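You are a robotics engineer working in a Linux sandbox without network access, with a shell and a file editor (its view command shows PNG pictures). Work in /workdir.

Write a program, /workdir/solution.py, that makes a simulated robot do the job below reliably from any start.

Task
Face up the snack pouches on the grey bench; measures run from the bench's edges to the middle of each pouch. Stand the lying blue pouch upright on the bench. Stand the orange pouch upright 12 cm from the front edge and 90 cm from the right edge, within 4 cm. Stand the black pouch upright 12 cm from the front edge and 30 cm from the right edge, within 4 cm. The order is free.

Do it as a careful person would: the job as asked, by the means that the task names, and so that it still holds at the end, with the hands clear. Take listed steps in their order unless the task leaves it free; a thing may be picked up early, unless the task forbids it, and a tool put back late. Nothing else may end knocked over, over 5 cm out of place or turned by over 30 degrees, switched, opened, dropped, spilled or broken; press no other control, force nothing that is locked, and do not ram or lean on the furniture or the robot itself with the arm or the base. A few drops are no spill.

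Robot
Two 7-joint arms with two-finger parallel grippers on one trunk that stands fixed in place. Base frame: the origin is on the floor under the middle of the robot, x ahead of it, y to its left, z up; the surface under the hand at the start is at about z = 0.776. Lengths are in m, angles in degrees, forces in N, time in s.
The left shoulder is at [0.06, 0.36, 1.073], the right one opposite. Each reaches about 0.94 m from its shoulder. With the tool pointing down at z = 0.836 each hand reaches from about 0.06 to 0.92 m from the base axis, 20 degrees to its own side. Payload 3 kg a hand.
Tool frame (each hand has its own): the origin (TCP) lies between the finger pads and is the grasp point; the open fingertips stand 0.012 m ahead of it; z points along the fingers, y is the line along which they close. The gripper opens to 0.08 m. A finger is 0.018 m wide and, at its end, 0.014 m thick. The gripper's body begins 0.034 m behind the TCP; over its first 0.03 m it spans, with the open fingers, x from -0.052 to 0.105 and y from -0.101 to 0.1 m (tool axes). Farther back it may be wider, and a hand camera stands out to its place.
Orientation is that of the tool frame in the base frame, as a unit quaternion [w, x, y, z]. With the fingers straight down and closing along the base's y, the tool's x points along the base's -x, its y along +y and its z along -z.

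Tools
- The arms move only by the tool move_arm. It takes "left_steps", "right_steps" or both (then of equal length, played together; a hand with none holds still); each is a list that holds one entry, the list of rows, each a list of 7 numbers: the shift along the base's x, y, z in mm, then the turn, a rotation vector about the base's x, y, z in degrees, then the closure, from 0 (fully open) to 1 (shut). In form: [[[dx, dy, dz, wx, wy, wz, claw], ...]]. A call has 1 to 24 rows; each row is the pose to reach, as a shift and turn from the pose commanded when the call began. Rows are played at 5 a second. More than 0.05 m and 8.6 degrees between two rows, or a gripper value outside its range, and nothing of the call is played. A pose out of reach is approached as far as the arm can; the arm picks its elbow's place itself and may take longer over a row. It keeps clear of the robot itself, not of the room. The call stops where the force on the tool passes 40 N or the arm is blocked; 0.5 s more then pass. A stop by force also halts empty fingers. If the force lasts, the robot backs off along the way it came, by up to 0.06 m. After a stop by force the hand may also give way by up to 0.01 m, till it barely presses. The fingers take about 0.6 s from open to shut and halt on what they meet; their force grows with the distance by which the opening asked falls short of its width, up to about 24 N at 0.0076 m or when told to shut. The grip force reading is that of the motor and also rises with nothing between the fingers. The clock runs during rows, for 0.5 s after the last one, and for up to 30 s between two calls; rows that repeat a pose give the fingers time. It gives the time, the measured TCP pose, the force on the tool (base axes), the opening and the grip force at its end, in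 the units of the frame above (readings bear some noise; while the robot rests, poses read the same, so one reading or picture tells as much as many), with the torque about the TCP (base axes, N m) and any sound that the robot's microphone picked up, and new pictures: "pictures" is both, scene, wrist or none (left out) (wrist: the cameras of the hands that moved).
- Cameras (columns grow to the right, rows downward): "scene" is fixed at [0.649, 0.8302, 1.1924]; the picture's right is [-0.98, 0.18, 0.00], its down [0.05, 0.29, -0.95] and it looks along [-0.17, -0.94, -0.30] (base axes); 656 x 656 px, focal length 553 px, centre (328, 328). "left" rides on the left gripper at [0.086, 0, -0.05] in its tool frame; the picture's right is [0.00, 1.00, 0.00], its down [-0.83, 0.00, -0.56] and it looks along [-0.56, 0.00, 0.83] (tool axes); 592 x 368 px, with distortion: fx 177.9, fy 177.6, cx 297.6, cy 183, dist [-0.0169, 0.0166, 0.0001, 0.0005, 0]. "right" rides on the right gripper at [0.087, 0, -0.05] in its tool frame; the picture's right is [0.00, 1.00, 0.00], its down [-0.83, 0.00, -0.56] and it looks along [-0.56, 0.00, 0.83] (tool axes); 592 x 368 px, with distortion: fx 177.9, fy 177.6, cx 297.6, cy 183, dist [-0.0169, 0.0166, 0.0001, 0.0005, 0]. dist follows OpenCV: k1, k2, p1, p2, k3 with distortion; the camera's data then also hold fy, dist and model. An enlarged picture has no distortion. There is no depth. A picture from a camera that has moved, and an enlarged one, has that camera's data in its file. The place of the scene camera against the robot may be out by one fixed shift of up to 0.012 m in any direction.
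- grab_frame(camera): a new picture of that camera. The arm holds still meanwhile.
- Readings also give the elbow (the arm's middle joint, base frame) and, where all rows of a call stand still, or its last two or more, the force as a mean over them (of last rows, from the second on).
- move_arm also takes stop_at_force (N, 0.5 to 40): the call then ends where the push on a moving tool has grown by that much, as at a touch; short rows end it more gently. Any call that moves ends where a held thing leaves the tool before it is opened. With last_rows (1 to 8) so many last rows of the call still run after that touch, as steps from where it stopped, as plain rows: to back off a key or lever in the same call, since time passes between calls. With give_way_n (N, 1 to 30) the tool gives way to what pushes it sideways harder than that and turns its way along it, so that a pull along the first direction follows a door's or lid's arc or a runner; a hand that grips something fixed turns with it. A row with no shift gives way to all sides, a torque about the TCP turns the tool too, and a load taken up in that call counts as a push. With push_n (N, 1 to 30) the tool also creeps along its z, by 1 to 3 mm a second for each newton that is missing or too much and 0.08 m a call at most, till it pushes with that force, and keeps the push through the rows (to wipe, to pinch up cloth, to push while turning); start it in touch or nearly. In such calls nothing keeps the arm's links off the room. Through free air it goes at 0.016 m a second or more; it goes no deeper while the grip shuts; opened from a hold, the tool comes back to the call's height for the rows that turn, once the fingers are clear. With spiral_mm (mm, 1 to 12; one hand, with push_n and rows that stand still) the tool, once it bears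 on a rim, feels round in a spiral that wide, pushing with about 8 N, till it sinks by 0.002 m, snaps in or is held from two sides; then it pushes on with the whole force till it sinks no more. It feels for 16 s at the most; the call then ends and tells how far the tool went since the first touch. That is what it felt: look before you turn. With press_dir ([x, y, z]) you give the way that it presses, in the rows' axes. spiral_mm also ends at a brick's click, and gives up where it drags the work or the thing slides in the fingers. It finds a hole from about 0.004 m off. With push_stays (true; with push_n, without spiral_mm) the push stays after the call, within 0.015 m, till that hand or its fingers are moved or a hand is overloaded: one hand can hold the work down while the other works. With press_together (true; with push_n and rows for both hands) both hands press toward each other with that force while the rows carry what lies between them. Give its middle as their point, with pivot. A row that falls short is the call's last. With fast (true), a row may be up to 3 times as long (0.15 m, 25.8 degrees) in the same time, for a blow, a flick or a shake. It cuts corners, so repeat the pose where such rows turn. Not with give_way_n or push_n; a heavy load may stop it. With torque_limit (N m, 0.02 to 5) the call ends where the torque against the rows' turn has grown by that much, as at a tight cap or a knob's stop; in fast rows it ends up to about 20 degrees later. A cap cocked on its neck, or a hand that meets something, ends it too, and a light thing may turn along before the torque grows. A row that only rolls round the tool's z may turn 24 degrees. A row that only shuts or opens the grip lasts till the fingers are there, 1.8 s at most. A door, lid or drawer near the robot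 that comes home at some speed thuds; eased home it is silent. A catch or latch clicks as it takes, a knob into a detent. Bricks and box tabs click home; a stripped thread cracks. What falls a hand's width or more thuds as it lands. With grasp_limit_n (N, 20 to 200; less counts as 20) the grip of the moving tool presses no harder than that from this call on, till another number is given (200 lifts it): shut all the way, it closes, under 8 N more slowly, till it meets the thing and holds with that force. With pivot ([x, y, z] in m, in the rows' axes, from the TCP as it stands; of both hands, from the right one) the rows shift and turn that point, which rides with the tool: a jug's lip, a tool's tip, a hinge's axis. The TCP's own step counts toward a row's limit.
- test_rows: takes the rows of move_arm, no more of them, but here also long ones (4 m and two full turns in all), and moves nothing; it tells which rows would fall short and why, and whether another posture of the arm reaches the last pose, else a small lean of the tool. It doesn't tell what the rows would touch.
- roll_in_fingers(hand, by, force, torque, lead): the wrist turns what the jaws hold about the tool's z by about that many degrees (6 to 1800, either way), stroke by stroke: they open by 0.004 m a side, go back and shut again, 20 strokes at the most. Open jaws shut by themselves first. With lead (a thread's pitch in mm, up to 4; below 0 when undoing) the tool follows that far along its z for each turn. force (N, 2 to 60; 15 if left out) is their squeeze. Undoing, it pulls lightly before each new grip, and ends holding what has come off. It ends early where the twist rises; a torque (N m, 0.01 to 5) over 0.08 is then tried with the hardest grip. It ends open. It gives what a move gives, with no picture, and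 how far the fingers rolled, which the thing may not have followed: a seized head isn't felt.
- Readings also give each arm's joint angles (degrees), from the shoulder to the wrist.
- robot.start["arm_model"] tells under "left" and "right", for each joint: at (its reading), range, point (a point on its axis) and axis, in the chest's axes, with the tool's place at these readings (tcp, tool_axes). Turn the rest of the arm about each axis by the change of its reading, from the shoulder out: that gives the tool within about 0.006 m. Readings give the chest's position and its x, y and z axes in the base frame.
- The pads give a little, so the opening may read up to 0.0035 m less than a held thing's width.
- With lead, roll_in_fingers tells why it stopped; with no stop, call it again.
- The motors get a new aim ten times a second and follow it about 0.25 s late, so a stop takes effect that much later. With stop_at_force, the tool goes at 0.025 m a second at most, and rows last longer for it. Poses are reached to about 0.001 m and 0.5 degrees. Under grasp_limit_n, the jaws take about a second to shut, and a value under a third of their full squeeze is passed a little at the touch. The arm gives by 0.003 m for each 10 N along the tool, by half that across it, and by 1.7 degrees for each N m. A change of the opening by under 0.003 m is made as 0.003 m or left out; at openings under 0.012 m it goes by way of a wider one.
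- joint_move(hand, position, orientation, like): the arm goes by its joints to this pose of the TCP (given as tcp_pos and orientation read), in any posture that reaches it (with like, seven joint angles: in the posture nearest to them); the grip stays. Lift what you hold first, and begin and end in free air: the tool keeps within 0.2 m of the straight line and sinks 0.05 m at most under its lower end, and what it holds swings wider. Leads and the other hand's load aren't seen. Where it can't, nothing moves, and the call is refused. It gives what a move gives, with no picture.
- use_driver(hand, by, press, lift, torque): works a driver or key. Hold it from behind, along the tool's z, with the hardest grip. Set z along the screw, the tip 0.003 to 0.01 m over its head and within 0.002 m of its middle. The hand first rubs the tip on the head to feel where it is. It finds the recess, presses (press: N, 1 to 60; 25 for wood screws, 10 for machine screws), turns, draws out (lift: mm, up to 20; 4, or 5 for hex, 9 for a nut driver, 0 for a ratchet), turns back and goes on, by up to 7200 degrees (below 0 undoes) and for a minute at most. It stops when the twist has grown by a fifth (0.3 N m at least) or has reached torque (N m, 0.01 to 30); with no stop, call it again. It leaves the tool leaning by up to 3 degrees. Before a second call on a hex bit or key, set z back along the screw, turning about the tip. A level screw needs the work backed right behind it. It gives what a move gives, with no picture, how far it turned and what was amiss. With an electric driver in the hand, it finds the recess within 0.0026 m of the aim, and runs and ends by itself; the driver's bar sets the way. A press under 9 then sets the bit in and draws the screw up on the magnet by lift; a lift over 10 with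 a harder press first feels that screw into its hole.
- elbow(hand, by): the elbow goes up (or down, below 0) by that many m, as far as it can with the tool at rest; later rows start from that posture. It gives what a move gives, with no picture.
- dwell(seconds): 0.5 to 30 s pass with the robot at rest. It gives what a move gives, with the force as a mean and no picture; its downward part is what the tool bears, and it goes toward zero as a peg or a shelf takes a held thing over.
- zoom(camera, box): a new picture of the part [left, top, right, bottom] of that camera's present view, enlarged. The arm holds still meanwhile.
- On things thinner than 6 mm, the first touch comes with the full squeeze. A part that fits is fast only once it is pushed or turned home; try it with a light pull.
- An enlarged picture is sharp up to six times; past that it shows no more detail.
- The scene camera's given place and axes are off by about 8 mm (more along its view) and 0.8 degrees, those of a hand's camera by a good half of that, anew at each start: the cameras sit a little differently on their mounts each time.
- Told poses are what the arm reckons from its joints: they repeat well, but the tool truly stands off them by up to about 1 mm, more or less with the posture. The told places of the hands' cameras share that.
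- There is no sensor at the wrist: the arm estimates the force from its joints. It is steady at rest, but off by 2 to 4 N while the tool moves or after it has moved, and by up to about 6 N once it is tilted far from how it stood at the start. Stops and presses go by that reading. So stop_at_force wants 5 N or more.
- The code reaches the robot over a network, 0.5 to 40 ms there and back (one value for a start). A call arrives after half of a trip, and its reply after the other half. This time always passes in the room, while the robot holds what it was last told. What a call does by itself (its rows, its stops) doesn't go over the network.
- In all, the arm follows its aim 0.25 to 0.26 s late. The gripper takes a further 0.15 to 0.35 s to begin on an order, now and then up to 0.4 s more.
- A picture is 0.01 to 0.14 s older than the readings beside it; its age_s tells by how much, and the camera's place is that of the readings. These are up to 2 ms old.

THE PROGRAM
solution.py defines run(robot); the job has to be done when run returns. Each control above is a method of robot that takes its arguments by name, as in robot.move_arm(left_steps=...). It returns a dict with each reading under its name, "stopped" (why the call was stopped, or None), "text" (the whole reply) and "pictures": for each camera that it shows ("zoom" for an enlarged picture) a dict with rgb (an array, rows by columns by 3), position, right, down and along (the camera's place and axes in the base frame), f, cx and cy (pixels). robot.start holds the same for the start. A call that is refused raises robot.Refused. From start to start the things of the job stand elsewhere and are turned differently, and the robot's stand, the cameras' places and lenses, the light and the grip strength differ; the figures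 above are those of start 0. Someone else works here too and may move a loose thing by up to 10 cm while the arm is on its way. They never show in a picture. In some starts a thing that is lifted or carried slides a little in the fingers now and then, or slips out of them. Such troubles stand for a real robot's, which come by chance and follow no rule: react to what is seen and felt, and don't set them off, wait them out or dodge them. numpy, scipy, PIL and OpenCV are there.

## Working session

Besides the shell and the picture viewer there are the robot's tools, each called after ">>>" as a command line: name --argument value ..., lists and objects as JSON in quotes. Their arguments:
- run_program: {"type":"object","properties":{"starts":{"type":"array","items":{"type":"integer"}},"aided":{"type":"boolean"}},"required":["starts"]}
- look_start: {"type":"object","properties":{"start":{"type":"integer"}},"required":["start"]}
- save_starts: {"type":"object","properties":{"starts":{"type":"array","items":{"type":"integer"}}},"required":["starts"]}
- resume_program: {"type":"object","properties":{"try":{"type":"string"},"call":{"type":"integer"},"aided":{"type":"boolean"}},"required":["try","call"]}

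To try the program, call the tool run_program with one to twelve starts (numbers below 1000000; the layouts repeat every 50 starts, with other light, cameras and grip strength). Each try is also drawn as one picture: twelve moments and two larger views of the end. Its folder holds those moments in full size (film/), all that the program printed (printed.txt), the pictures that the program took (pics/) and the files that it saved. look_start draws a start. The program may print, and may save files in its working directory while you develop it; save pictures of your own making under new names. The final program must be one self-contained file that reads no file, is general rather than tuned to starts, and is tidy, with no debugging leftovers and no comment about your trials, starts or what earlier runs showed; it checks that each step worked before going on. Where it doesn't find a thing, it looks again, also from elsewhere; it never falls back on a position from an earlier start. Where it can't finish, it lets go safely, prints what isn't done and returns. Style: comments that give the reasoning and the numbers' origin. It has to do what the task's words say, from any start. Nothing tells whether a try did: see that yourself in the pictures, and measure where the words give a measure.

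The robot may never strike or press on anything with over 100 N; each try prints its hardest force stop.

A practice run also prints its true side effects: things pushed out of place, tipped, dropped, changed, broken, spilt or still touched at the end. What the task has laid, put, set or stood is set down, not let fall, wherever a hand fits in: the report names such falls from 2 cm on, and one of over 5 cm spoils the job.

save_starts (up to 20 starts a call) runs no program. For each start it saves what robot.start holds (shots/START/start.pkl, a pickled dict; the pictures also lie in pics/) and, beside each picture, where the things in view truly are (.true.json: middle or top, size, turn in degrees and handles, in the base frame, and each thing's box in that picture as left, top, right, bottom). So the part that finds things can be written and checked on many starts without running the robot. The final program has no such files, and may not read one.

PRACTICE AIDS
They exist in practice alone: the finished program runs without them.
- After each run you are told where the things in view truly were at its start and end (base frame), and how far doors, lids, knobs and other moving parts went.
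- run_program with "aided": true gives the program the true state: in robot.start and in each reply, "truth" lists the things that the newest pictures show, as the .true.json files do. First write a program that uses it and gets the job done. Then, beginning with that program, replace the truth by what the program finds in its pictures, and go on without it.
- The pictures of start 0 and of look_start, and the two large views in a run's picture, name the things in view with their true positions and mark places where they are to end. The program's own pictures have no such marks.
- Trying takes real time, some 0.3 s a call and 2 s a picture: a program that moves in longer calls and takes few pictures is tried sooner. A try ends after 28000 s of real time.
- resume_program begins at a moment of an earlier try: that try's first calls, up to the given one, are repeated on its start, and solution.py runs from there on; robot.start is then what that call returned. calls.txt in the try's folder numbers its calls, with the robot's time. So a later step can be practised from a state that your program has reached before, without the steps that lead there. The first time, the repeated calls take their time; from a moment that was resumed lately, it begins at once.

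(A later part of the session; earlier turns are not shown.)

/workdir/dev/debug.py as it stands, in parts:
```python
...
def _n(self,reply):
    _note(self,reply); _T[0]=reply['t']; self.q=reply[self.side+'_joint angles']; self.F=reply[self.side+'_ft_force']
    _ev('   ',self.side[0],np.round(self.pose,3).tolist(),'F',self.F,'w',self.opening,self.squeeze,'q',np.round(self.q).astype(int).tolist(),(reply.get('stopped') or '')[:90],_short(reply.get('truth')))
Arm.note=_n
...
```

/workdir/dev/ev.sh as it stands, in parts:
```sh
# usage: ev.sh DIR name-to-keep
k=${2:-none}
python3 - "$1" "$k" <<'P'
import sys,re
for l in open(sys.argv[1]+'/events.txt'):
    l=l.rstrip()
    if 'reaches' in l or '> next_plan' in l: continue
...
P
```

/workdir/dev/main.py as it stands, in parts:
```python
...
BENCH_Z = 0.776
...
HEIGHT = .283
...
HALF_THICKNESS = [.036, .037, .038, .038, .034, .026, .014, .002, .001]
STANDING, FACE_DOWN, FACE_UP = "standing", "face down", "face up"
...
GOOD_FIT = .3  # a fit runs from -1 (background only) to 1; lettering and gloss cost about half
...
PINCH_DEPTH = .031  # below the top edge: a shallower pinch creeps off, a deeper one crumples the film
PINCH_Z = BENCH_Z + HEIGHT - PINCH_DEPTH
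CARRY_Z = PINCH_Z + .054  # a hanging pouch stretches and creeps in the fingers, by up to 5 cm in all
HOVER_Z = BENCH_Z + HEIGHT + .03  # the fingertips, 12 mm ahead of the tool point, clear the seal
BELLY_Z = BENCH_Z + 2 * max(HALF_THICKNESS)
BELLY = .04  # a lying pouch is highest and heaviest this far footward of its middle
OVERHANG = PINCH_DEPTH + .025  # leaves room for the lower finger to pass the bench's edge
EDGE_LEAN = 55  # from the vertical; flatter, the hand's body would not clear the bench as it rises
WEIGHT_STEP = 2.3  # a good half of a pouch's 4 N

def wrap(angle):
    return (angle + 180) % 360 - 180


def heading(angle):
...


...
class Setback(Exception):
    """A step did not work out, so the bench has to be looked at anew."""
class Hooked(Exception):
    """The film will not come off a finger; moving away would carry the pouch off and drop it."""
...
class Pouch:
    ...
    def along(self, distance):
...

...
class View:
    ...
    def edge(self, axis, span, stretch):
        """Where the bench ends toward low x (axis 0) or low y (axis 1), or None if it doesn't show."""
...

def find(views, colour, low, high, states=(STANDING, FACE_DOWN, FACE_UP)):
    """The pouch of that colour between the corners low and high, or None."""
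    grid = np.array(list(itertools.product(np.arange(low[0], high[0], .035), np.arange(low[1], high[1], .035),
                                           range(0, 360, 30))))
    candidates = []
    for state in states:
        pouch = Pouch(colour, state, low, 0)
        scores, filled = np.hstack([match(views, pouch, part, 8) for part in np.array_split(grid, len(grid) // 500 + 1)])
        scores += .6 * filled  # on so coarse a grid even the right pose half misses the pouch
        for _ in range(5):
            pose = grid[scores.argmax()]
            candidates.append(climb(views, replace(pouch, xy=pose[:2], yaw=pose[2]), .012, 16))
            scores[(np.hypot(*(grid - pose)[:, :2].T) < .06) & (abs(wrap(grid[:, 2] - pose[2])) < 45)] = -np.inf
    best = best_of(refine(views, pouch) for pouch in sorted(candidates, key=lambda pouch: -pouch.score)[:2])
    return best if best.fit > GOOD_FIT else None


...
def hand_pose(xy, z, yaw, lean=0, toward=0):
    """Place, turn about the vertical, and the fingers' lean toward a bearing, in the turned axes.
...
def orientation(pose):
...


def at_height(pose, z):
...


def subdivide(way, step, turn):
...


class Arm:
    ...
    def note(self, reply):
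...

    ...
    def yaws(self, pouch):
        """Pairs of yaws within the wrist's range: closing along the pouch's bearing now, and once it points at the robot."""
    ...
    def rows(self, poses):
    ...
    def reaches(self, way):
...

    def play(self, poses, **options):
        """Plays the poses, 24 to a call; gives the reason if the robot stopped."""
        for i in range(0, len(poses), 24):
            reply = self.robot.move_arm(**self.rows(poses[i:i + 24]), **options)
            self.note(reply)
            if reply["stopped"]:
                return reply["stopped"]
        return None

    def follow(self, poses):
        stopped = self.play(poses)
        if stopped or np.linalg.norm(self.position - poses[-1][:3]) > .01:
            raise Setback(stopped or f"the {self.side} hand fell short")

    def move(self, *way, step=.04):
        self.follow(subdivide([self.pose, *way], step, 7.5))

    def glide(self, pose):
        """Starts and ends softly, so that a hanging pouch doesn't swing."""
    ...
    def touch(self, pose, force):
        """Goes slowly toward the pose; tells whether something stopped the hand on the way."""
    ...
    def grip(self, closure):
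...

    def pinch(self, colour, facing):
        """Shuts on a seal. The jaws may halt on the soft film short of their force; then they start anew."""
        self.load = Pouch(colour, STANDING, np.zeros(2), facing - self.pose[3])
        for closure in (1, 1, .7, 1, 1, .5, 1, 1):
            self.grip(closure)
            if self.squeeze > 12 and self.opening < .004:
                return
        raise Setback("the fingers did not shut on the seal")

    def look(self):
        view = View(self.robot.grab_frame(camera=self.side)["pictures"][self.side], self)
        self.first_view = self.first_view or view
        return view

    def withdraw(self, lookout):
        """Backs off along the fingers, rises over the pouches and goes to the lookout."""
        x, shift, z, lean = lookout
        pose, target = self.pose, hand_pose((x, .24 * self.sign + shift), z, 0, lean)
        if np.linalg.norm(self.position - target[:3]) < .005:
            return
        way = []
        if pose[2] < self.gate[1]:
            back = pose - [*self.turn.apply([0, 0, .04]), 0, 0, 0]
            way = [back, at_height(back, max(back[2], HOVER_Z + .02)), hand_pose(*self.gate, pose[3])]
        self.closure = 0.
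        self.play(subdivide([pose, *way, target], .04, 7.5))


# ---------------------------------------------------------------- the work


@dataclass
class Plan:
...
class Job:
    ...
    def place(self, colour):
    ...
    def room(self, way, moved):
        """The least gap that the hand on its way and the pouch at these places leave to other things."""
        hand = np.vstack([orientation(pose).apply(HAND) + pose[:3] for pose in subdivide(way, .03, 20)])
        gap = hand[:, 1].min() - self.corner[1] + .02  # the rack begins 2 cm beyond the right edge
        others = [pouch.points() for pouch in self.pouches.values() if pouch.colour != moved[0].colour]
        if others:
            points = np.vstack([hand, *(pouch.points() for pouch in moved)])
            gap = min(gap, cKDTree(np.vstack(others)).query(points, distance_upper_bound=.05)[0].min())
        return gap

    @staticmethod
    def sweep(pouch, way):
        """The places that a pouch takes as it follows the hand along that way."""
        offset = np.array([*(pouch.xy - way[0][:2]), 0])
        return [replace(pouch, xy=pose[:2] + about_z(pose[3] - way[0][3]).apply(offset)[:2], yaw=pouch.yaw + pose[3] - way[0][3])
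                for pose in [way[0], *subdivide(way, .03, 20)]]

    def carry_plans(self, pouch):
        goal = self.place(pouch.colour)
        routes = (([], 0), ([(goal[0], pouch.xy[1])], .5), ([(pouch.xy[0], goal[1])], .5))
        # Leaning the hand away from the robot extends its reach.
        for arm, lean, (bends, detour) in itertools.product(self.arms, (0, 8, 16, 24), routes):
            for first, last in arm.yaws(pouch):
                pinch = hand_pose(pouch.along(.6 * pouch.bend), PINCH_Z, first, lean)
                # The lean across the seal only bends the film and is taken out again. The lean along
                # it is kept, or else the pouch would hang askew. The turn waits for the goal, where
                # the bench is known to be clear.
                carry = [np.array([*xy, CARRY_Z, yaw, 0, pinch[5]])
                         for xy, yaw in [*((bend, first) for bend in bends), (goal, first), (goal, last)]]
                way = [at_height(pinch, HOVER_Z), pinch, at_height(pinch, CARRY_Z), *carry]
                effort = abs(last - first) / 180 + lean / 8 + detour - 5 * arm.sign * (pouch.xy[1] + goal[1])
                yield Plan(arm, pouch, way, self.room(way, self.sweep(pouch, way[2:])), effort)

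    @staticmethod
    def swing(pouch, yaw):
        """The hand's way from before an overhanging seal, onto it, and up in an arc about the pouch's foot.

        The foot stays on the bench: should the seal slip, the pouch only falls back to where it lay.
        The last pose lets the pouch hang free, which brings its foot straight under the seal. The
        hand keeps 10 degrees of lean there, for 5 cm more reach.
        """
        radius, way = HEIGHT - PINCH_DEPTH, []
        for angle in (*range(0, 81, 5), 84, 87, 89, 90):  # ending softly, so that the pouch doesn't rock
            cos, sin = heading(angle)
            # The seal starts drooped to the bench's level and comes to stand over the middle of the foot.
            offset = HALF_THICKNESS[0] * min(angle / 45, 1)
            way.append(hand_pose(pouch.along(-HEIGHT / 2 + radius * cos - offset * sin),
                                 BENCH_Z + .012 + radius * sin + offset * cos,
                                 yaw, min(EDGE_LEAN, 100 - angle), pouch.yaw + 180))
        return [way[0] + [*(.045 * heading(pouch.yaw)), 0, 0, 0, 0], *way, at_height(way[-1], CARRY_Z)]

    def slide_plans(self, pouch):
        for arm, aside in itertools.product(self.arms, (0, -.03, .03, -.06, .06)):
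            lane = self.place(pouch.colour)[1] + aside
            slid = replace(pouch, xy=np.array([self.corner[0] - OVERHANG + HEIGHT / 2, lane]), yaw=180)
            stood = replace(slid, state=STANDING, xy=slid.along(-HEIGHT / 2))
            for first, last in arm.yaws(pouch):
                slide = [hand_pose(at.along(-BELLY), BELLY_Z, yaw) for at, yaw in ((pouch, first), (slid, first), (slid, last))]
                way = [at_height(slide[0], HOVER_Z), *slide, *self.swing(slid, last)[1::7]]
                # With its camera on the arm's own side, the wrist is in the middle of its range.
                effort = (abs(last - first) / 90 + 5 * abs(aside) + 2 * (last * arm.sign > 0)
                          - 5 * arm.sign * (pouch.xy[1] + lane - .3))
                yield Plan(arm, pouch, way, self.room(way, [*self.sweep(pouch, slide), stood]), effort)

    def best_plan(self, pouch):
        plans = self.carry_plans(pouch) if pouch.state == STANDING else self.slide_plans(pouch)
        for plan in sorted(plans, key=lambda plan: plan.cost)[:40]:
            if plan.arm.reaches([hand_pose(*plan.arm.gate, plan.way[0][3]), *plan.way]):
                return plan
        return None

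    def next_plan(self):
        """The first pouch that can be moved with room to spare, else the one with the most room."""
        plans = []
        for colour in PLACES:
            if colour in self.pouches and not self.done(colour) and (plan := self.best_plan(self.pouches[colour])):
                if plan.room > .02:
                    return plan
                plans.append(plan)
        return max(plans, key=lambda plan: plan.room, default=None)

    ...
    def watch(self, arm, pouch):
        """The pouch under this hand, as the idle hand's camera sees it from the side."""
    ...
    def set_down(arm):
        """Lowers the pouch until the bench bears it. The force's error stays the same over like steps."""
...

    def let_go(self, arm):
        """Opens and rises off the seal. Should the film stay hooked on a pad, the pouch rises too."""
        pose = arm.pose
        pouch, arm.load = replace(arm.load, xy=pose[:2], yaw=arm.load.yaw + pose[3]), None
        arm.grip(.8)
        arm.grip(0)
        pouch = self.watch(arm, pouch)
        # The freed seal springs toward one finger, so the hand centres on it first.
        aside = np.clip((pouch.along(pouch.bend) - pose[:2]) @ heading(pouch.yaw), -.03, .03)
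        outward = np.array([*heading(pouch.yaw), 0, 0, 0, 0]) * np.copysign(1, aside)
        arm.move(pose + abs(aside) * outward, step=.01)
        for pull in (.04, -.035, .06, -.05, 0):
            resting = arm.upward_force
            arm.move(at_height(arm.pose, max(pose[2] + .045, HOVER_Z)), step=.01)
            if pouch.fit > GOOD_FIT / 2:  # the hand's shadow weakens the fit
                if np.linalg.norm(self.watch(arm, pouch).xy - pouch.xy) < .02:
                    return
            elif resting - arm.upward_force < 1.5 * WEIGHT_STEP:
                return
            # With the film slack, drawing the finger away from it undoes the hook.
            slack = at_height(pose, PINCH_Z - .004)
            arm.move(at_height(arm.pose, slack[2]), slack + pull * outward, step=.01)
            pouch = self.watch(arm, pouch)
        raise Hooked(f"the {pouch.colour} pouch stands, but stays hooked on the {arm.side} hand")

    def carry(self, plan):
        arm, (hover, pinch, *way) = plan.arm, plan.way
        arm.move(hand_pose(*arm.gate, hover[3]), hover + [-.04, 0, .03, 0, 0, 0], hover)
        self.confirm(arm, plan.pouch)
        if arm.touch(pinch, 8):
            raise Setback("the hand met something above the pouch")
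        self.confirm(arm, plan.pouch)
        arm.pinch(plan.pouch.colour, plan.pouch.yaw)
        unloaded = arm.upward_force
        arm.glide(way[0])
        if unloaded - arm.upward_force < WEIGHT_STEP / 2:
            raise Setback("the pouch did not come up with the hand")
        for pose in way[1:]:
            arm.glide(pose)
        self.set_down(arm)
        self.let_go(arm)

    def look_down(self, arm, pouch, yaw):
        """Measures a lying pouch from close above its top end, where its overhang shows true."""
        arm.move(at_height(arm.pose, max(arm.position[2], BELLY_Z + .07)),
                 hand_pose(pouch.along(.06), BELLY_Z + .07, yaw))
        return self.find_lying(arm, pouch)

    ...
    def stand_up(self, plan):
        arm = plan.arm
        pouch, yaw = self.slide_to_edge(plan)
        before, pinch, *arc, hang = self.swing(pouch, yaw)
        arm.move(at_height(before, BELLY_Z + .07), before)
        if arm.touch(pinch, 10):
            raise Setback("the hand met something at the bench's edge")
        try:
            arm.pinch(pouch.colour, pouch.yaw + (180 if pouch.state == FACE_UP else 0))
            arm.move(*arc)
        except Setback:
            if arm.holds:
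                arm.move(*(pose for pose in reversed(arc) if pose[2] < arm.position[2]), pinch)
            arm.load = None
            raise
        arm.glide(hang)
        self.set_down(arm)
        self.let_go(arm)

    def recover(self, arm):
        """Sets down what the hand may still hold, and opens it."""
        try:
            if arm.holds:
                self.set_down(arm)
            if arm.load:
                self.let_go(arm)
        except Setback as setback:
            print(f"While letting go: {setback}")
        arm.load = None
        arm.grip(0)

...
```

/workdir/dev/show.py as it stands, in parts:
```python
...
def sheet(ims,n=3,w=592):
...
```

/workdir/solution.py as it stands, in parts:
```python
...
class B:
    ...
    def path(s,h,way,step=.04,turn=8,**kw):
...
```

View /workdir/dev/v.png

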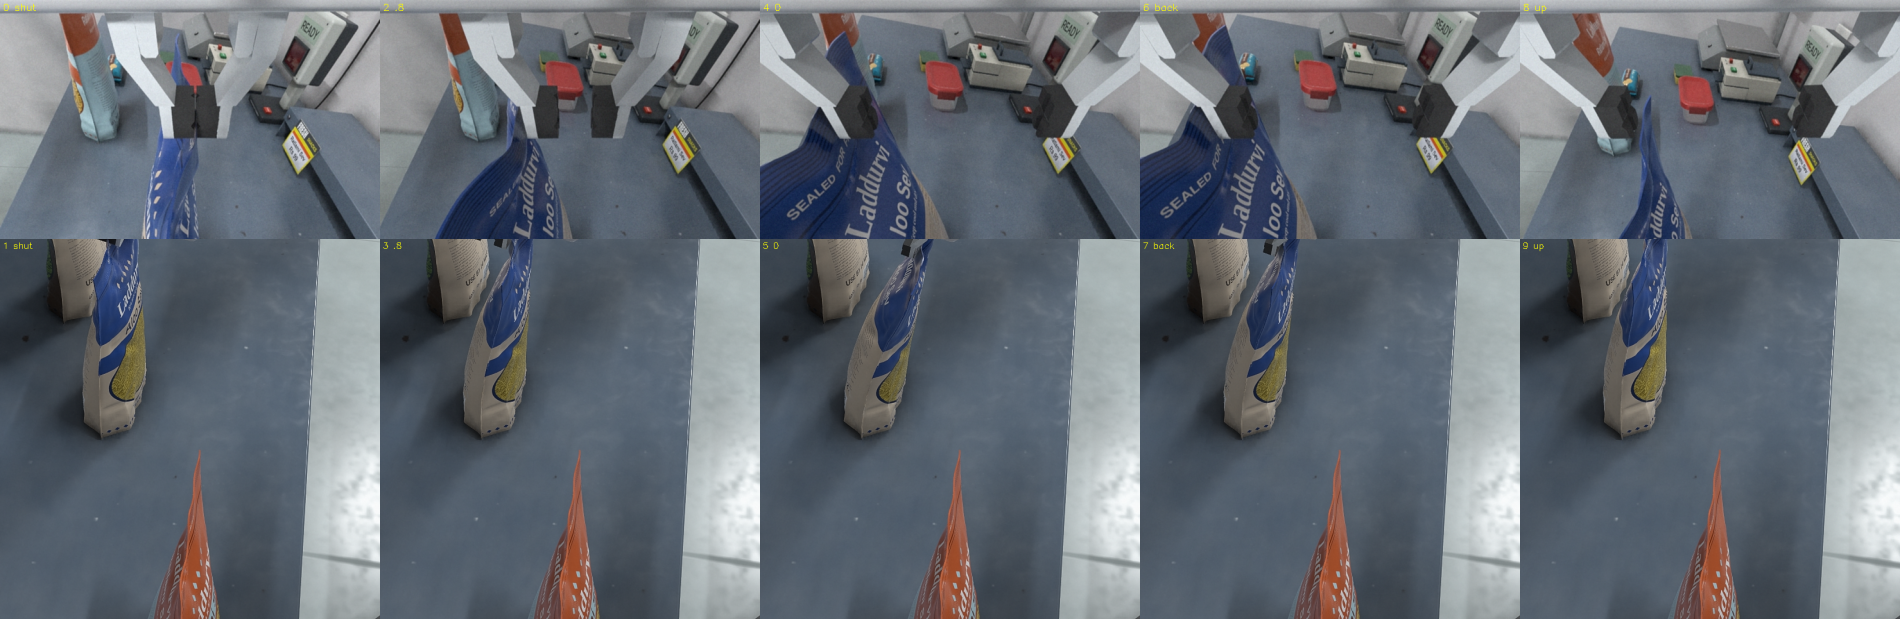

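```bash
cd /workdir; cp dev/main.py dev/main_v2.py; python3 - <<'P'
s=open('dev/main.py').read()
def rep(a,b,n=1):
    global s
    assert s.count(a)==n,(s.count(a),a)
    s=s.replace(a,b)
def between(a,b,new):
    global s
    i=s.index(a); j=s.index(b,i); s=s[:i]+new+s[j:]
rep('''BELLY = .04  # a lying pouch is highest and heaviest this far footward of its middle
''','''BELLY = .04  # a lying pouch is heaviest this far footward of its middle
BELLY_LEAN = 8  # its slope there; leaning by as much, both fingers bear on it
BELLY_DENT = .005  # beyond the first touch, for some 8 N: twice what the pads need to outgrip the bench
''')
rep('''EDGE_LEAN = 55  # from the vertical; flatter, the hand's body would not clear the bench as it rises
''','''EDGE_LEAN = 55  # from the vertical; flatter, the wrist would come too near the trunk
''')
rep('''def find(views, colour, low, high, states=(STANDING, FACE_DOWN, FACE_UP)):''','''def find(views, colour, low, high, states=(STANDING, FACE_DOWN, FACE_UP), least_fit=GOOD_FIT):''')
rep("return best if best.fit > GOOD_FIT else None","return best if best.fit > least_fit else None")
between('    def play(self','    def move(self','''    def play(self, poses, **options):
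        """Plays the poses, 24 to a call; gives the reason if the hand did not get to the end."""
        for i in range(0, len(poses), 24):
            part = poses[i:i + 24]
            reply = self.robot.move_arm(**self.rows(part), **options)
            self.note(reply)
            if reply["stopped"]:
                return reply["stopped"]
            if (np.linalg.norm(self.position - part[-1][:3]) > .01
                    or (self.turn * orientation(part[-1]).inv()).magnitude() > np.radians(3)):
                return f"the {self.side} hand fell short"
        return None

    def follow(self, poses):
        if trouble := self.play(poses):
            raise Setback(trouble)

''')
between('    def pinch(self','    def look(self','''    def pinch(self, colour, facing):
        """Shuts on a seal. The film yields slowly, so the full force may take some seconds to come."""
        self.load = Pouch(colour, STANDING, np.zeros(2), facing - self.pose[3])
        for _ in range(3):
            self.grip(1)
            if self.squeeze > 12 and self.opening < .004:
                return
        raise Setback("the fingers did not shut on the seal")

''')
between('    def withdraw(self','# ---------------------------------------------------------------- the work','''    def withdraw(self, lookout):
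        """Backs off along the fingers, rises over the pouches and goes to the lookout."""
        x, shift, z, lean = lookout
        target = hand_pose((x, .24 * self.sign + shift), z, 0, lean)
        # At the end of its reach the arm can't rise straight up; then it slants toward the gate.
        for slant in (0, .3, .6):
            if np.linalg.norm(self.position - target[:3]) < .005:
                return
            way = [self.pose]
            if self.position[2] < self.gate[1]:
                gate = hand_pose(*self.gate, self.pose[3])
                back = self.pose - [*self.turn.apply([0, 0, .04]), 0, 0, 0]
                above = at_height(back, max(back[2], HOVER_Z + .02))
                way += [back + slant * (gate - back) / 4, above + slant * (gate - above), gate]
            self.play(subdivide([*way, target], .04, 7.5))


''')
between('    @staticmethod\n    def swing','    def best_plan','''    @staticmethod
    def over_belly(pouch, z, yaw, ahead=-BELLY):
        return hand_pose(pouch.along(ahead), z, yaw, BELLY_LEAN, pouch.yaw + 180)

    @staticmethod
    def swing(pouch, yaw):
        """The hand's way from before an overhanging seal, under it, and up in an arc about the pouch's foot.

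        The foot stays on the bench: should the seal slip, the pouch only falls back to where it lay.
        The last pose lets the pouch hang free, which brings its foot straight under the seal. The
        hand keeps 10 degrees of lean there, for 5 cm more reach.
        """
        radius, inward = HEIGHT - PINCH_DEPTH, pouch.yaw + 180
        # The seal droops to the bench's level, and the slanting fingers would kink it there. So the
        # lower finger first scoops it up until it slopes like the pads; curving, it draws back 1 cm.
        way = [hand_pose(pouch.along(radius - HEIGHT / 2 + out), BENCH_Z + up, yaw, EDGE_LEAN, inward)
               for out, up in ((.045, .012), (0, .012), (-.012, SCOOP))]
        for angle in (*range(15, 81, 5), 84, 87, 89, 90):  # ending softly, so that the pouch doesn't rock
            cos, sin = heading(angle)
            offset = HALF_THICKNESS[0] * min(angle / 45, 1)  # the seal comes to stand over the middle of the foot
            way.append(hand_pose(pouch.along(radius * cos - offset * sin - HEIGHT / 2),
                                 BENCH_Z + .005 + radius * sin + offset * cos, yaw, min(EDGE_LEAN, 100 - angle), inward))
        return [*way, at_height(way[-1], CARRY_Z)]

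    def slide_plans(self, pouch):
        for arm, aside in itertools.product(self.arms, (0, -.03, .03, -.06, .06)):
            lane = self.place(pouch.colour)[1] + aside
            slid = replace(pouch, xy=np.array([self.corner[0] - OVERHANG + HEIGHT / 2, lane]), yaw=180)
            stood = replace(slid, state=STANDING, xy=slid.along(-HEIGHT / 2))
            for first, last in arm.yaws(pouch):
                slide = [self.over_belly(pouch, BELLY_Z, first), self.over_belly(slid, BELLY_Z, last)]
                way = [at_height(slide[0], HOVER_Z), *slide, *self.swing(slid, last)[::7]]
                # With its camera on the arm's own side, the wrist is in the middle of its range.
                effort = (abs(last - first) / 90 + 5 * abs(aside) + 2 * (last * arm.sign > 0)
                          - 5 * arm.sign * (pouch.xy[1] + lane - .3))
                yield Plan(arm, pouch, way, self.room(way, [*self.sweep(pouch, slide), stood]), effort)

''')
rep("WEIGHT_STEP = 2.3","SCOOP = .05\nWEIGHT_STEP = 2.3")
between('    def let_go(self','    def carry(self','''    def let_go(self, arm):
        """Opens and rises off the seal. Should the film stay hooked on a pad, the pouch rises too."""
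        pose = arm.pose
        pouch, arm.load = replace(arm.load, xy=pose[:2], yaw=arm.load.yaw + pose[3]), None
        # A finger may take the seal along as it opens; by 3 cm it doesn't tip the pouch.
        arm.grip(.8)
        arm.grip(.25)
        pouch = self.watch(arm, pouch)
        outward = np.array([*heading(pouch.yaw), 0, 0, 0, 0])
        outward *= np.copysign(1, (pouch.along(pouch.bend) - pose[:2]) @ outward[:2])
        for pull in (.025, -.06, .035, -.08, 0):
            resting = arm.upward_force
            arm.move(at_height(arm.pose, max(pose[2] + .045, HOVER_Z)), step=.01)
            if pouch.fit > GOOD_FIT / 2:  # the hand's shadow weakens the fit
                if np.linalg.norm(self.watch(arm, pouch).xy - pouch.xy) < .02:
                    return
            elif resting - arm.upward_force < 1.5 * WEIGHT_STEP:
                return
            # With the film slack, drawing the finger out of it, one way or the other, undoes the hook.
            slack = at_height(pose, PINCH_Z - .004)
            arm.move(at_height(arm.pose, slack[2]), slack + pull * outward, step=.01)
            pouch = self.watch(arm, pouch)
        raise Hooked(f"the {pouch.colour} pouch stands, but stays hooked on the {arm.side} hand")

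''')
rep('''        arm.move(hand_pose(*arm.gate, hover[3]), hover + [''','''        arm.closure = 0.
        arm.move(hand_pose(*arm.gate, hover[3]), hover + [''')
between('    def look_down(self','    def recover(self','''    @staticmethod
    def find_lying(arm, pouch, least_fit):
        found = find([arm.look()], pouch.colour, pouch.xy - .12, pouch.xy + .13, [pouch.state], least_fit)
        if found is None or abs(wrap(found.yaw - pouch.yaw)) > 60:
            raise Setback(f"the {pouch.colour} pouch is not where it lay")
        return found

    def slide_to_edge(self, plan):
        """Presses the lying pouch's belly with the open fingers and slides it until its seal overhangs."""
        arm, pouch = plan.arm, plan.pouch
        yaw, end = plan.way[0][3], plan.way[2]
        slid = replace(pouch, xy=end[:2] - (BELLY, 0), yaw=180)
        above, dent = BELLY_Z + .07, BELLY_DENT
        arm.closure = .3
        arm.move(hand_pose(*arm.gate, yaw), self.over_belly(pouch, HOVER_Z + .05, yaw, .06))
        for _ in range(7):
            # From close above the pouch's top end its overhang shows true.
            arm.move(at_height(arm.pose, max(arm.position[2], above)), self.over_belly(pouch, above, yaw, .06))
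            seen = self.find_lying(arm, pouch, GOOD_FIT)
            yaw, pouch = yaw + wrap(seen.yaw - pouch.yaw), seen
            error = pouch.along(HEIGHT / 2) - slid.along(HEIGHT / 2)
            if -.02 < error[0] < .007 and abs(error[1]) < .04 and abs(end[3] - yaw) < 12:
                return pouch, yaw
            belly = self.over_belly(pouch, BELLY_Z, yaw)
            if not arm.reaches([at_height(belly, above), belly]):
                raise Setback(f"the {pouch.colour} pouch lies beyond the {arm.side} hand's reach")
            arm.move(at_height(belly, above), at_height(belly, BELLY_Z + .025))
            touched = arm.touch(at_height(belly, BELLY_Z - .015), 6)
            # Had the pouch been moved meanwhile, the stroke could push it off the bench. So near, the fit is rough.
            seen = self.find_lying(arm, pouch, GOOD_FIT / 2)
            if not touched or np.linalg.norm(seen.xy - pouch.xy) > .035:
                yaw, pouch = yaw + wrap(seen.yaw - pouch.yaw), seen
                continue
            z = arm.position[2] - dent
            arm.move(at_height(belly, z))
            # The film shears by some 5 mm before the pouch follows.
            shear = .005 * (end - belly)[:2] / (np.linalg.norm((end - belly)[:2]) + 1e-6)
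            arm.move(at_height(end, z) + [*shear, 0, 0, 0, 0], step=.01)
            yaw, pouch, dent = end[3], slid, min(dent + .001, BELLY_DENT + .003)
        raise Setback(f"the {pouch.colour} pouch would not slide to the edge")

    def stand_up(self, plan):
        arm = plan.arm
        pouch, yaw = self.slide_to_edge(plan)
        before, under, pinch, *arc, hang = self.swing(pouch, yaw)
        arm.move(at_height(before, BELLY_Z + .07), before)
        if arm.touch(under, 10):
            raise Setback("the hand met something at the bench's edge")
        # Up first: the lower finger has to pass the bench's edge.
        arm.move(at_height(under, under[2] + .025), pinch, step=.01)
        try:
            arm.pinch(pouch.colour, pouch.yaw + (180 if pouch.state == FACE_UP else 0))
            arm.move(*arc)
        except Setback:
            if arm.holds:
                arm.move(*(pose for pose in reversed(arc) if pose[2] < arm.position[2]), pinch)
            arm.load = None
            raise
        arm.glide(hang)
        self.set_down(arm)
        self.let_go(arm)

''')
rep('''        arm.load = None
        arm.grip(0)
''','''        arm.load = None
        arm.grip(min(arm.closure, .25))
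''')
open('dev/main.py','w').write(s)
P
cat > dev/x_blue.py <<'P'

# ---- blue only
_np=Job.next_plan
def _only(self):
    if getattr(self,'n',0)>=1: return None
    self.n=1
    return self.best_plan(self.pouches['blue'])
Job.next_plan=_only
_sv=Job.survey
def _s(self):
    if not getattr(self,'n',0): _sv(self)
Job.survey=_s
_Z=[]
def _zoom(arm,tag):
    r=arm.robot.zoom(camera=arm.side,box=[150,150,450,368]); _Z.append(dict(tag=tag,pic=list(r['pictures'].values())[0])); _pk.dump(_Z,open('zoom.pkl','wb'))
_pi=Arm.pinch
def _p(self,*a):
    _zoom(self,'pre')
    try: _pi(self,*a)
    finally: _zoom(self,'shut')
Arm.pinch=_p
_lg=Job.let_go
def _l(self,arm):
    _zoom(arm,'held'); _lg(self,arm); arm.note(arm.robot.dwell(seconds=1))
Job.let_go=_l
_w=Job.watch
def _ww(self,arm,p):
    if len(_Z)==3: _zoom(arm,'open')
    return _w(self,arm,p)
Job.watch=_ww
P
sed -i "s/self.F=reply\[self.side+'_ft_force'\]/self.F=reply[self.side+'_ft_force']; self.M=reply[self.side+'_moment']/; s/'q',np.round(self.q).astype(int).tolist(),/'q',np.round(self.q).astype(int).tolist()+self.M,/" dev/debug.py
cat dev/main.py dev/debug.py dev/x_blue.py > solution.py; python3 -c "
import sys; sys.path.insert(0,'dev'); from main import *
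p=Pouch('blue',FACE_DOWN,np.array([.4855,0.]),180); w=Job.swing(p,90); print(len(w)); print(np.round(w,3)[[0,1,2,3,4,-2,-1]]); print(np.round(w[::7],3))"
```

```text
22
[[  0.33    0.      0.788  90.    -55.      0.   ]
 [  0.375   0.      0.788  90.    -55.      0.   ]
 [  0.387   0.      0.826  90.    -55.      0.   ]
 [  0.387   0.      0.858  90.    -55.      0.   ]
 [  0.396   0.      0.882  90.    -55.      0.   ]
 [  0.663  -0.      1.033  90.    -10.      0.   ]
 [  0.663  -0.      1.082  90.    -10.      0.   ]]
[[  0.33    0.      0.788  90.    -55.      0.   ]
 [  0.437   0.      0.948  90.    -55.      0.   ]
 [  0.575  -0.      1.03   90.    -30.      0.   ]
 [  0.663  -0.      1.082  90.    -10.      0.   ]]
```

>>> run_program --starts '[1,4,6,7,10,11,12,14,15,16]' --aided true

```text
start 1: the program ran to its end; ended at 60 s after 43 calls; force stops 0; side effects: none; picture: runs/020_start1/film.png
truly, at the start (base frame, m): aloo sev pouch middle [0.649, 0.03, 0.814], turned -90.0 degrees; filling bench top [0.85, 0.31, 0.776], turned -90.0 degrees; ratlami sev pouch middle [0.754, 0.221, 0.917], turned -19.0 degrees; pudina mix pouch middle [0.815, -0.436, 0.917], turned -47.0 degrees
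truly, at the end (base frame, m): aloo sev pouch middle [0.719, 0.033, 0.916]; filling bench top [0.85, 0.31, 0.776], turned -90.0 degrees; ratlami sev pouch middle [0.754, 0.221, 0.917], turned -19.0 degrees; pudina mix pouch middle [0.815, -0.436, 0.917], turned -47.0 degrees
Not done: the orange pouch is standing, 31.3 cm from the front edge and 75.1 cm from the right edge.
Not done: the blue pouch is face down, 20.2 cm from the front edge and 55.9 cm from the right edge.
Not done: the black pouch is standing, 37.4 cm from the front edge and 9.0 cm from the right edge.

start 4: the program ran to its end; ended at 58 s after 41 calls; force stops 0; side effects: none; picture: runs/020_start4/film.png
truly, at the start (base frame, m): aloo sev pouch middle [0.549, 0.03, 0.814], turned -90.0 degrees; filling bench top [0.75, 0.31, 0.776], turned -90.0 degrees; ratlami sev pouch middle [0.707, 0.305, 0.917], turned -170.0 degrees; pudina mix pouch middle [0.727, -0.357, 0.917], turned 53.0 degrees; lid middle [0.675, 0.515, 0.835], turned -88.0 degrees; food box middle [0.675, 0.515, 0.806], turned -88.0 degrees; vanilla round pack middle [0.47, 0.6, 0.798], turned -90.0 degrees
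truly, at the end (base frame, m): aloo sev pouch middle [0.599, 0.056, 0.916]; filling bench top [0.75, 0.31, 0.776], turned -90.0 degrees; ratlami sev pouch middle [0.707, 0.305, 0.917], turned -170.0 degrees; pudina mix pouch middle [0.727, -0.357, 0.917], turned 53.0 degrees
Not done: the orange pouch is standing, 35.6 cm from the front edge and 84.6 cm from the right edge.
Not done: the blue pouch is face down, 19.4 cm from the front edge and 57.2 cm from the right edge.
Not done: the black pouch is standing, 38.5 cm from the front edge and 18.1 cm from the right edge.

start 6: the program ran to its end; ended at 55 s after 40 calls; force stops 0; side effects: none; picture: runs/020_start6/film.png
truly, at the start (base frame, m): aloo sev pouch middle [0.599, 0.03, 0.814], turned -90.0 degrees; filling bench top [0.8, 0.31, 0.776], turned -90.0 degrees; ratlami sev pouch middle [0.755, 0.234, 0.917], turned -149.0 degrees; pudina mix pouch middle [0.781, -0.369, 0.917], turned 144.0 degrees; lid middle [0.725, 0.515, 0.835], turned -88.0 degrees; food box middle [0.725, 0.515, 0.806], turned -88.0 degrees; vanilla round pack middle [0.52, 0.6, 0.798], turned -90.0 degrees
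truly, at the end (base frame, m): aloo sev pouch middle [0.652, 0.041, 0.916]; filling bench top [0.8, 0.31, 0.776], turned -90.0 degrees; ratlami sev pouch middle [0.755, 0.234, 0.917], turned -149.0 degrees; pudina mix pouch middle [0.781, -0.369, 0.917], turned 144.0 degrees
Not done: the orange pouch is standing, 36.0 cm from the front edge and 77.5 cm from the right edge.
Not done: the blue pouch is face down, 20.0 cm from the front edge and 56.8 cm from the right edge.
Not done: the black pouch is standing, 38.3 cm from the front edge and 16.9 cm from the right edge.

start 7: the program ran to its end; ended at 68 s after 49 calls; force stops 0; side effects: none; picture: runs/020_start7/film.png
truly, at the start (base frame, m): aloo sev pouch middle [0.649, 0.03, 0.814], turned -90.0 degrees; filling bench top [0.85, 0.31, 0.776], turned -90.0 degrees; ratlami sev pouch middle [0.713, 0.32, 0.917], turned 162.0 degrees; pudina mix pouch middle [0.825, -0.381, 0.917], turned 44.0 degrees
truly, at the end (base frame, m): aloo sev pouch middle [0.71, 0.052, 0.916]; filling bench top [0.85, 0.31, 0.776], turned -90.0 degrees; ratlami sev pouch middle [0.713, 0.32, 0.917], turned 162.0 degrees; pudina mix pouch middle [0.825, -0.381, 0.917], turned 44.0 degrees
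Not done: the orange pouch is standing, 26.1 cm from the front edge and 84.0 cm from the right edge.
Not done: the blue pouch is face down, 20.0 cm from the front edge and 55.8 cm from the right edge.
Not done: the black pouch is standing, 38.1 cm from the front edge and 14.7 cm from the right edge.

start 10: the program ran to its end; ended at 68 s after 51 calls; force stops 0; side effects: none; picture: runs/020_start10/film.png
truly, at the start (base frame, m): aloo sev pouch middle [0.599, 0.08, 0.814], turned -90.0 degrees; ratlami sev pouch middle [0.77, 0.36, 0.917], turned -62.0 degrees; pudina mix pouch middle [0.776, -0.321, 0.917], turned -65.0 degrees; lid middle [0.725, 0.565, 0.835], turned -88.0 degrees; vanilla round pack middle [0.52, 0.65, 0.798], turned -90.0 degrees; food box middle [0.725, 0.565, 0.806], turned -88.0 degrees
truly, at the end (base frame, m): aloo sev pouch middle [0.668, 0.082, 0.916]; ratlami sev pouch middle [0.77, 0.36, 0.917], turned -62.0 degrees; pudina mix pouch middle [0.776, -0.321, 0.917], turned -65.0 degrees
Not done: the orange pouch is standing, 37.5 cm from the front edge and 84.7 cm from the right edge.
Not done: the blue pouch is face down, 20.0 cm from the front edge and 56.4 cm from the right edge.
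Not done: the black pouch is standing, 38.3 cm from the front edge and 15.8 cm from the right edge.

start 11: the program ran to its end; ended at 27 s after 17 calls; force stops 0; side effects: aloo fallen is still touched; picture: runs/020_start11/film.png
truly, at the start (base frame, m): aloo sev pouch middle [0.649, 0.08, 0.814], turned -90.0 degrees; filling bench top [0.85, 0.36, 0.776], turned -90.0 degrees; ratlami sev pouch middle [0.713, 0.393, 0.917], turned 169.0 degrees; pudina mix pouch middle [0.836, -0.302, 0.917], turned 25.0 degrees; lid middle [0.775, 0.565, 0.835], turned -88.0 degrees; vanilla round pack middle [0.57, 0.65, 0.798], turned -90.0 degrees
truly, at the end (base frame, m): aloo sev pouch middle [0.573, 0.03, 0.8]; filling bench top [0.85, 0.36, 0.776], turned -90.0 degrees; ratlami sev pouch middle [0.713, 0.393, 0.917], turned 169.0 degrees; pudina mix pouch middle [0.836, -0.302, 0.917], turned 25.0 degrees; price card middle [1.044, 0.3, 0.832], turned -90.0 degrees
Looking again: the blue pouch is not where it lay
Not done: the orange pouch is standing, 25.3 cm from the front edge and 86.9 cm from the right edge.
Not done: the blue pouch is face down, 20.0 cm from the front edge and 56.4 cm from the right edge.
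Not done: the black pouch is standing, 39.7 cm from the front edge and 18.7 cm from the right edge.

start 12: the program ran to its end; ended at 54 s after 41 calls; force stops 0; side effects: none; picture: runs/020_start12/film.png
truly, at the start (base frame, m): aloo sev pouch middle [0.549, 0.08, 0.814], turned -90.0 degrees; ratlami sev pouch middle [0.682, 0.306, 0.917], turned 88.0 degrees; pudina mix pouch middle [0.72, -0.399, 0.917], turned 100.0 degrees; lid middle [0.675, 0.565, 0.835], turned -88.0 degrees
truly, at the end (base frame, m): aloo sev pouch middle [0.604, 0.083, 0.916]; ratlami sev pouch middle [0.682, 0.306, 0.917], turned 88.0 degrees; pudina mix pouch middle [0.72, -0.399, 0.917], turned 100.0 degrees
Not done: the orange pouch is standing, 32.8 cm from the front edge and 80.1 cm from the right edge.
Not done: the blue pouch is face down, 19.8 cm from the front edge and 57.8 cm from the right edge.
Not done: the black pouch is standing, 38.0 cm from the front edge and 9.1 cm from the right edge.

start 14: the program ran to its end; ended at 65 s after 49 calls; force stops 0; side effects: none; picture: runs/020_start14/film.png
truly, at the start (base frame, m): aloo sev pouch middle [0.599, -0.02, 0.814], turned -90.0 degrees; filling bench top [0.8, 0.26, 0.776], turned -90.0 degrees; ratlami sev pouch middle [0.672, 0.233, 0.917], turned -175.0 degrees; pudina mix pouch middle [0.788, -0.298, 0.917], turned 36.0 degrees; lid middle [0.725, 0.465, 0.835], turned -88.0 degrees; vanilla round pack middle [0.52, 0.55, 0.798], turned -90.0 degrees
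truly, at the end (base frame, m): aloo sev pouch middle [0.642, 0.003, 0.916]; filling bench top [0.8, 0.26, 0.776], turned -90.0 degrees; ratlami sev pouch middle [0.672, 0.233, 0.917], turned -175.0 degrees; pudina mix pouch middle [0.788, -0.298, 0.917], turned 36.0 degrees
Not done: the orange pouch is standing, 27.0 cm from the front edge and 81.9 cm from the right edge.
Not done: the blue pouch is face down, 19.8 cm from the front edge and 57.0 cm from the right edge.
Not done: the black pouch is standing, 39.9 cm from the front edge and 29.0 cm from the right edge.

start 15: the program ran to its end; ended at 60 s after 44 calls; force stops 0; side effects: none; picture: runs/020_start15/film.png
truly, at the start (base frame, m): aloo sev pouch middle [0.599, 0.03, 0.814], turned -90.0 degrees; ratlami sev pouch middle [0.779, 0.302, 0.917], turned -158.0 degrees; pudina mix pouch middle [0.765, -0.23, 0.917], turned 86.0 degrees; vanilla round pack middle [0.52, 0.6, 0.798], turned -90.0 degrees; lid middle [0.725, 0.515, 0.835], turned -88.0 degrees; food box middle [0.725, 0.515, 0.806], turned -88.0 degrees
truly, at the end (base frame, m): aloo sev pouch middle [0.658, 0.025, 0.916]; ratlami sev pouch middle [0.779, 0.302, 0.917], turned -158.0 degrees; pudina mix pouch middle [0.765, -0.23, 0.917], turned 86.0 degrees
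Not done: the orange pouch is standing, 38.3 cm from the front edge and 84.2 cm from the right edge.
Not done: the blue pouch is face down, 19.8 cm from the front edge and 56.8 cm from the right edge.
Not done: the black pouch is standing, 37.9 cm from the front edge and 30.5 cm from the right edge.

start 16: the program ran to its end; ended at 59 s after 43 calls; force stops 0; side effects: none; picture: runs/020_start16/film.png
truly, at the start (base frame, m): aloo sev pouch middle [0.649, 0.03, 0.814], turned -90.0 degrees; ratlami sev pouch middle [0.795, 0.316, 0.917], turned 134.0 degrees; pudina mix pouch middle [0.812, -0.374, 0.917], turned 60.0 degrees; lid middle [0.775, 0.515, 0.835], turned -88.0 degrees; food box middle [0.775, 0.515, 0.806], turned -88.0 degrees; vanilla round pack middle [0.57, 0.6, 0.798], turned -90.0 degrees
truly, at the end (base frame, m): aloo sev pouch middle [0.693, 0.049, 0.916]; ratlami sev pouch middle [0.795, 0.316, 0.917], turned 134.0 degrees; pudina mix pouch middle [0.812, -0.374, 0.917], turned 60.0 degrees
Not done: the orange pouch is standing, 34.0 cm from the front edge and 84.2 cm from the right edge.
Not done: the blue pouch is face down, 20.0 cm from the front edge and 55.8 cm from the right edge.
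Not done: the black pouch is standing, 37.2 cm from the front edge and 15.6 cm from the right edge.
```

```bash
cd /workdir; cat > dev/zs.py <<'P'
import sys,pickle,cv2,numpy as np,glob
from show import sheet
ims=[]
for d in sys.argv[1:]:
    try: Z=pickle.load(open(d+'/zoom.pkl','rb'))
    except: continue
    for k in range(4):
        if k<len(Z):
            im=Z[k]['pic']['rgb'][::-1,::-1,::-1].copy(); im=cv2.resize(im,(240,174),interpolation=cv2.INTER_AREA); cv2.putText(im,d.split('start')[1]+' '+Z[k]['tag'],(4,14),0,.45,(0,255,255),1)
        else: im=np.zeros((174,240,3),np.uint8)
        ims.append(im)
cv2.imwrite('/workdir/dev/v.png',sheet(ims,8,240))
P
python3 dev/zs.py runs/020_start*; for s in 1 4 6 7 10 11 12 14 15 16; do echo == $s; bash dev/ev.sh runs/020_start$s aloo | sed -n '/> stand_up/,$p' | python3 -c "
import sys,re
L=[l.rstrip() for l in sys.stdin]; out=[]
for i,l in enumerate(L):
    l=re.sub(r'stopped in row.*; the','STOP',l); l=re.sub(r' top .*| sc .*|face down|b 0 ','',l) if 'find' in l else l
    if 'find' in l or 'SETB' in l or 'STOP' in l: out.append(l)
    elif i and 'find' in L[i-1] and 'STOP' in L[i-3]: out+=[l,L[i+1]]
for l in out: print(re.sub(r' +',' ',l)[:120])
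"; done | head -90
```

```text
== 1
 23.5 find blue [0.649,0.033] 179 fit 0.85
 27.7 r [0.69,0.032,0.853,88,-8,-0] F [-0.6,-0.8,1.1] w 0.056 0.2 STOP [0.647,0.03,0.8] top 0.848
 27.7 find blue [0.663,0.035] -178 fit 0.55
 33.5 find blue [0.542,0.037] 176 fit 0.75
== 4
 23.3 find blue [0.546,0.028] -180 fit 0.88
 27.5 r [0.587,0.028,0.852,89,-8,-0] F [-1.2,-1.4,2.7] w 0.0559 0.2 STOP [0.547,0.03,0.8] top 0.848
 27.5 find blue [0.548,0.027] -177 fit 0.35
 33.5 find blue [0.434,0.056] 179 fit 0.81
== 6
 21.2 find blue [0.597,0.031] 179 fit 0.90
 25.4 r [0.638,0.03,0.853,88,-8,-0] F [-1.3,-1.0,6.6] w 0.0559 0.0 STOP [0.597,0.03,0.8] top 0.848
 25.4 find blue [0.601,0.036] -179 fit 0.44
 31.2 find blue [0.484,0.031] -180 fit 0.82
== 7
 23.4 find blue [0.646,0.028] 179 fit 0.87
 28.0 find blue [0.734,0.032] 179 fit 0.87
 29.9 find blue [0.733,0.031] 179 fit 0.77
 34.4 r [0.774,0.031,0.853,88,-8,-0] F [0.7,0.4,3.3] w 0.0559 0.2 STOP [0.736,0.034,0.8] top 0.848
 34.4 find blue [0.749,0.032] 179 fit 0.47
 42.0 find blue [0.541,0.066] 177 fit 0.74
== 10
 21.5 find blue [0.589,0.084] -180 fit 0.87
 25.7 r [0.629,0.084,0.851,90,-8,0] F [-1.6,-0.4,3.4] w 0.0559 0.1 STOP [0.598,0.08,0.8] top 0.848
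 25.7 find blue [0.603,0.051] 179 fit 0.21
 27.8 find blue [0.59,0.079] 179 fit 0.81
 32.0 r [0.631,0.078,0.852,88,-8,0] F [0.3,0.4,4.2] w 0.0562 0.5 STOP [0.598,0.08,0.8] top 0.848
 32.0 find blue [0.596,0.084] -177 fit 0.47
 37.7 find blue [0.478,0.088] -180 fit 0.77
== 11
 21.3 find blue [0.646,0.082] 179 fit 0.86
 25.6 r [0.686,0.082,0.851,88,-7,0] F [-1.5,1.1,1.9] w 0.0559 0.0 STOP [0.573,0.03,0.8] top 0.849
 25.6 find None
 25.6 SETBACK stand_up the blue pouch is not where it lay
== 12
 20.4 find blue [0.545,0.075] 179 fit 0.87
 24.5 r [0.587,0.074,0.852,88,-8,-0] F [-0.8,-1.0,3.2] w 0.0559 0.1 STOP [0.547,0.08,0.8] top 0.848
 24.5 find blue [0.539,0.088] -173 fit 0.43
 30.2 find blue [0.437,0.082] 179 fit 0.81
== 14
 21.6 find blue [0.597,-0.028] 178 fit 0.90
 25.8 r [0.638,-0.029,0.853,88,-7,-0] F [-0.7,0.2,2.5] w 0.0559 0.1 STOP [0.597,-0.02,0.8] top 0.848
 25.8 find blue [0.597,-0.023] -177 fit 0.47
 31.9 find blue [0.49,0.006] -180 fit 0.82
 36.1 r [0.53,0.008,0.852,90,-8,-0] F [-1.0,-0.7,3.8] w 0.0559 0.0 STOP [0.484,0.014,0.799] top 0.848
 36.1 find blue [0.494,-0.017] 179 fit 0.17
 40.0 find blue [0.475,0.006] 179 fit 0.85
== 15
 22.7 find blue [0.6,0.026] -180 fit 0.87
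 27.0 r [0.641,0.027,0.852,89,-8,-0] F [0.7,-0.4,3.7] w 0.056 0.0 STOP [0.597,0.03,0.8] top 0.848
 27.0 find blue [0.604,0.009] -174 fit 0.23
 33.0 find blue [0.488,0.025] 179 fit 0.79
== 16
 23.3 find blue [0.651,0.028] 179 fit 0.86
 27.4 r [0.692,0.028,0.854,88,-8,0] F [-0.9,0.8,1.4] w 0.056 0.1 STOP [0.647,0.03,0.8] top 0.848
 27.4 find blue [0.66,0.028] -180 fit 0.47
 33.3 find blue [0.532,0.036] -179 fit 0.76
```

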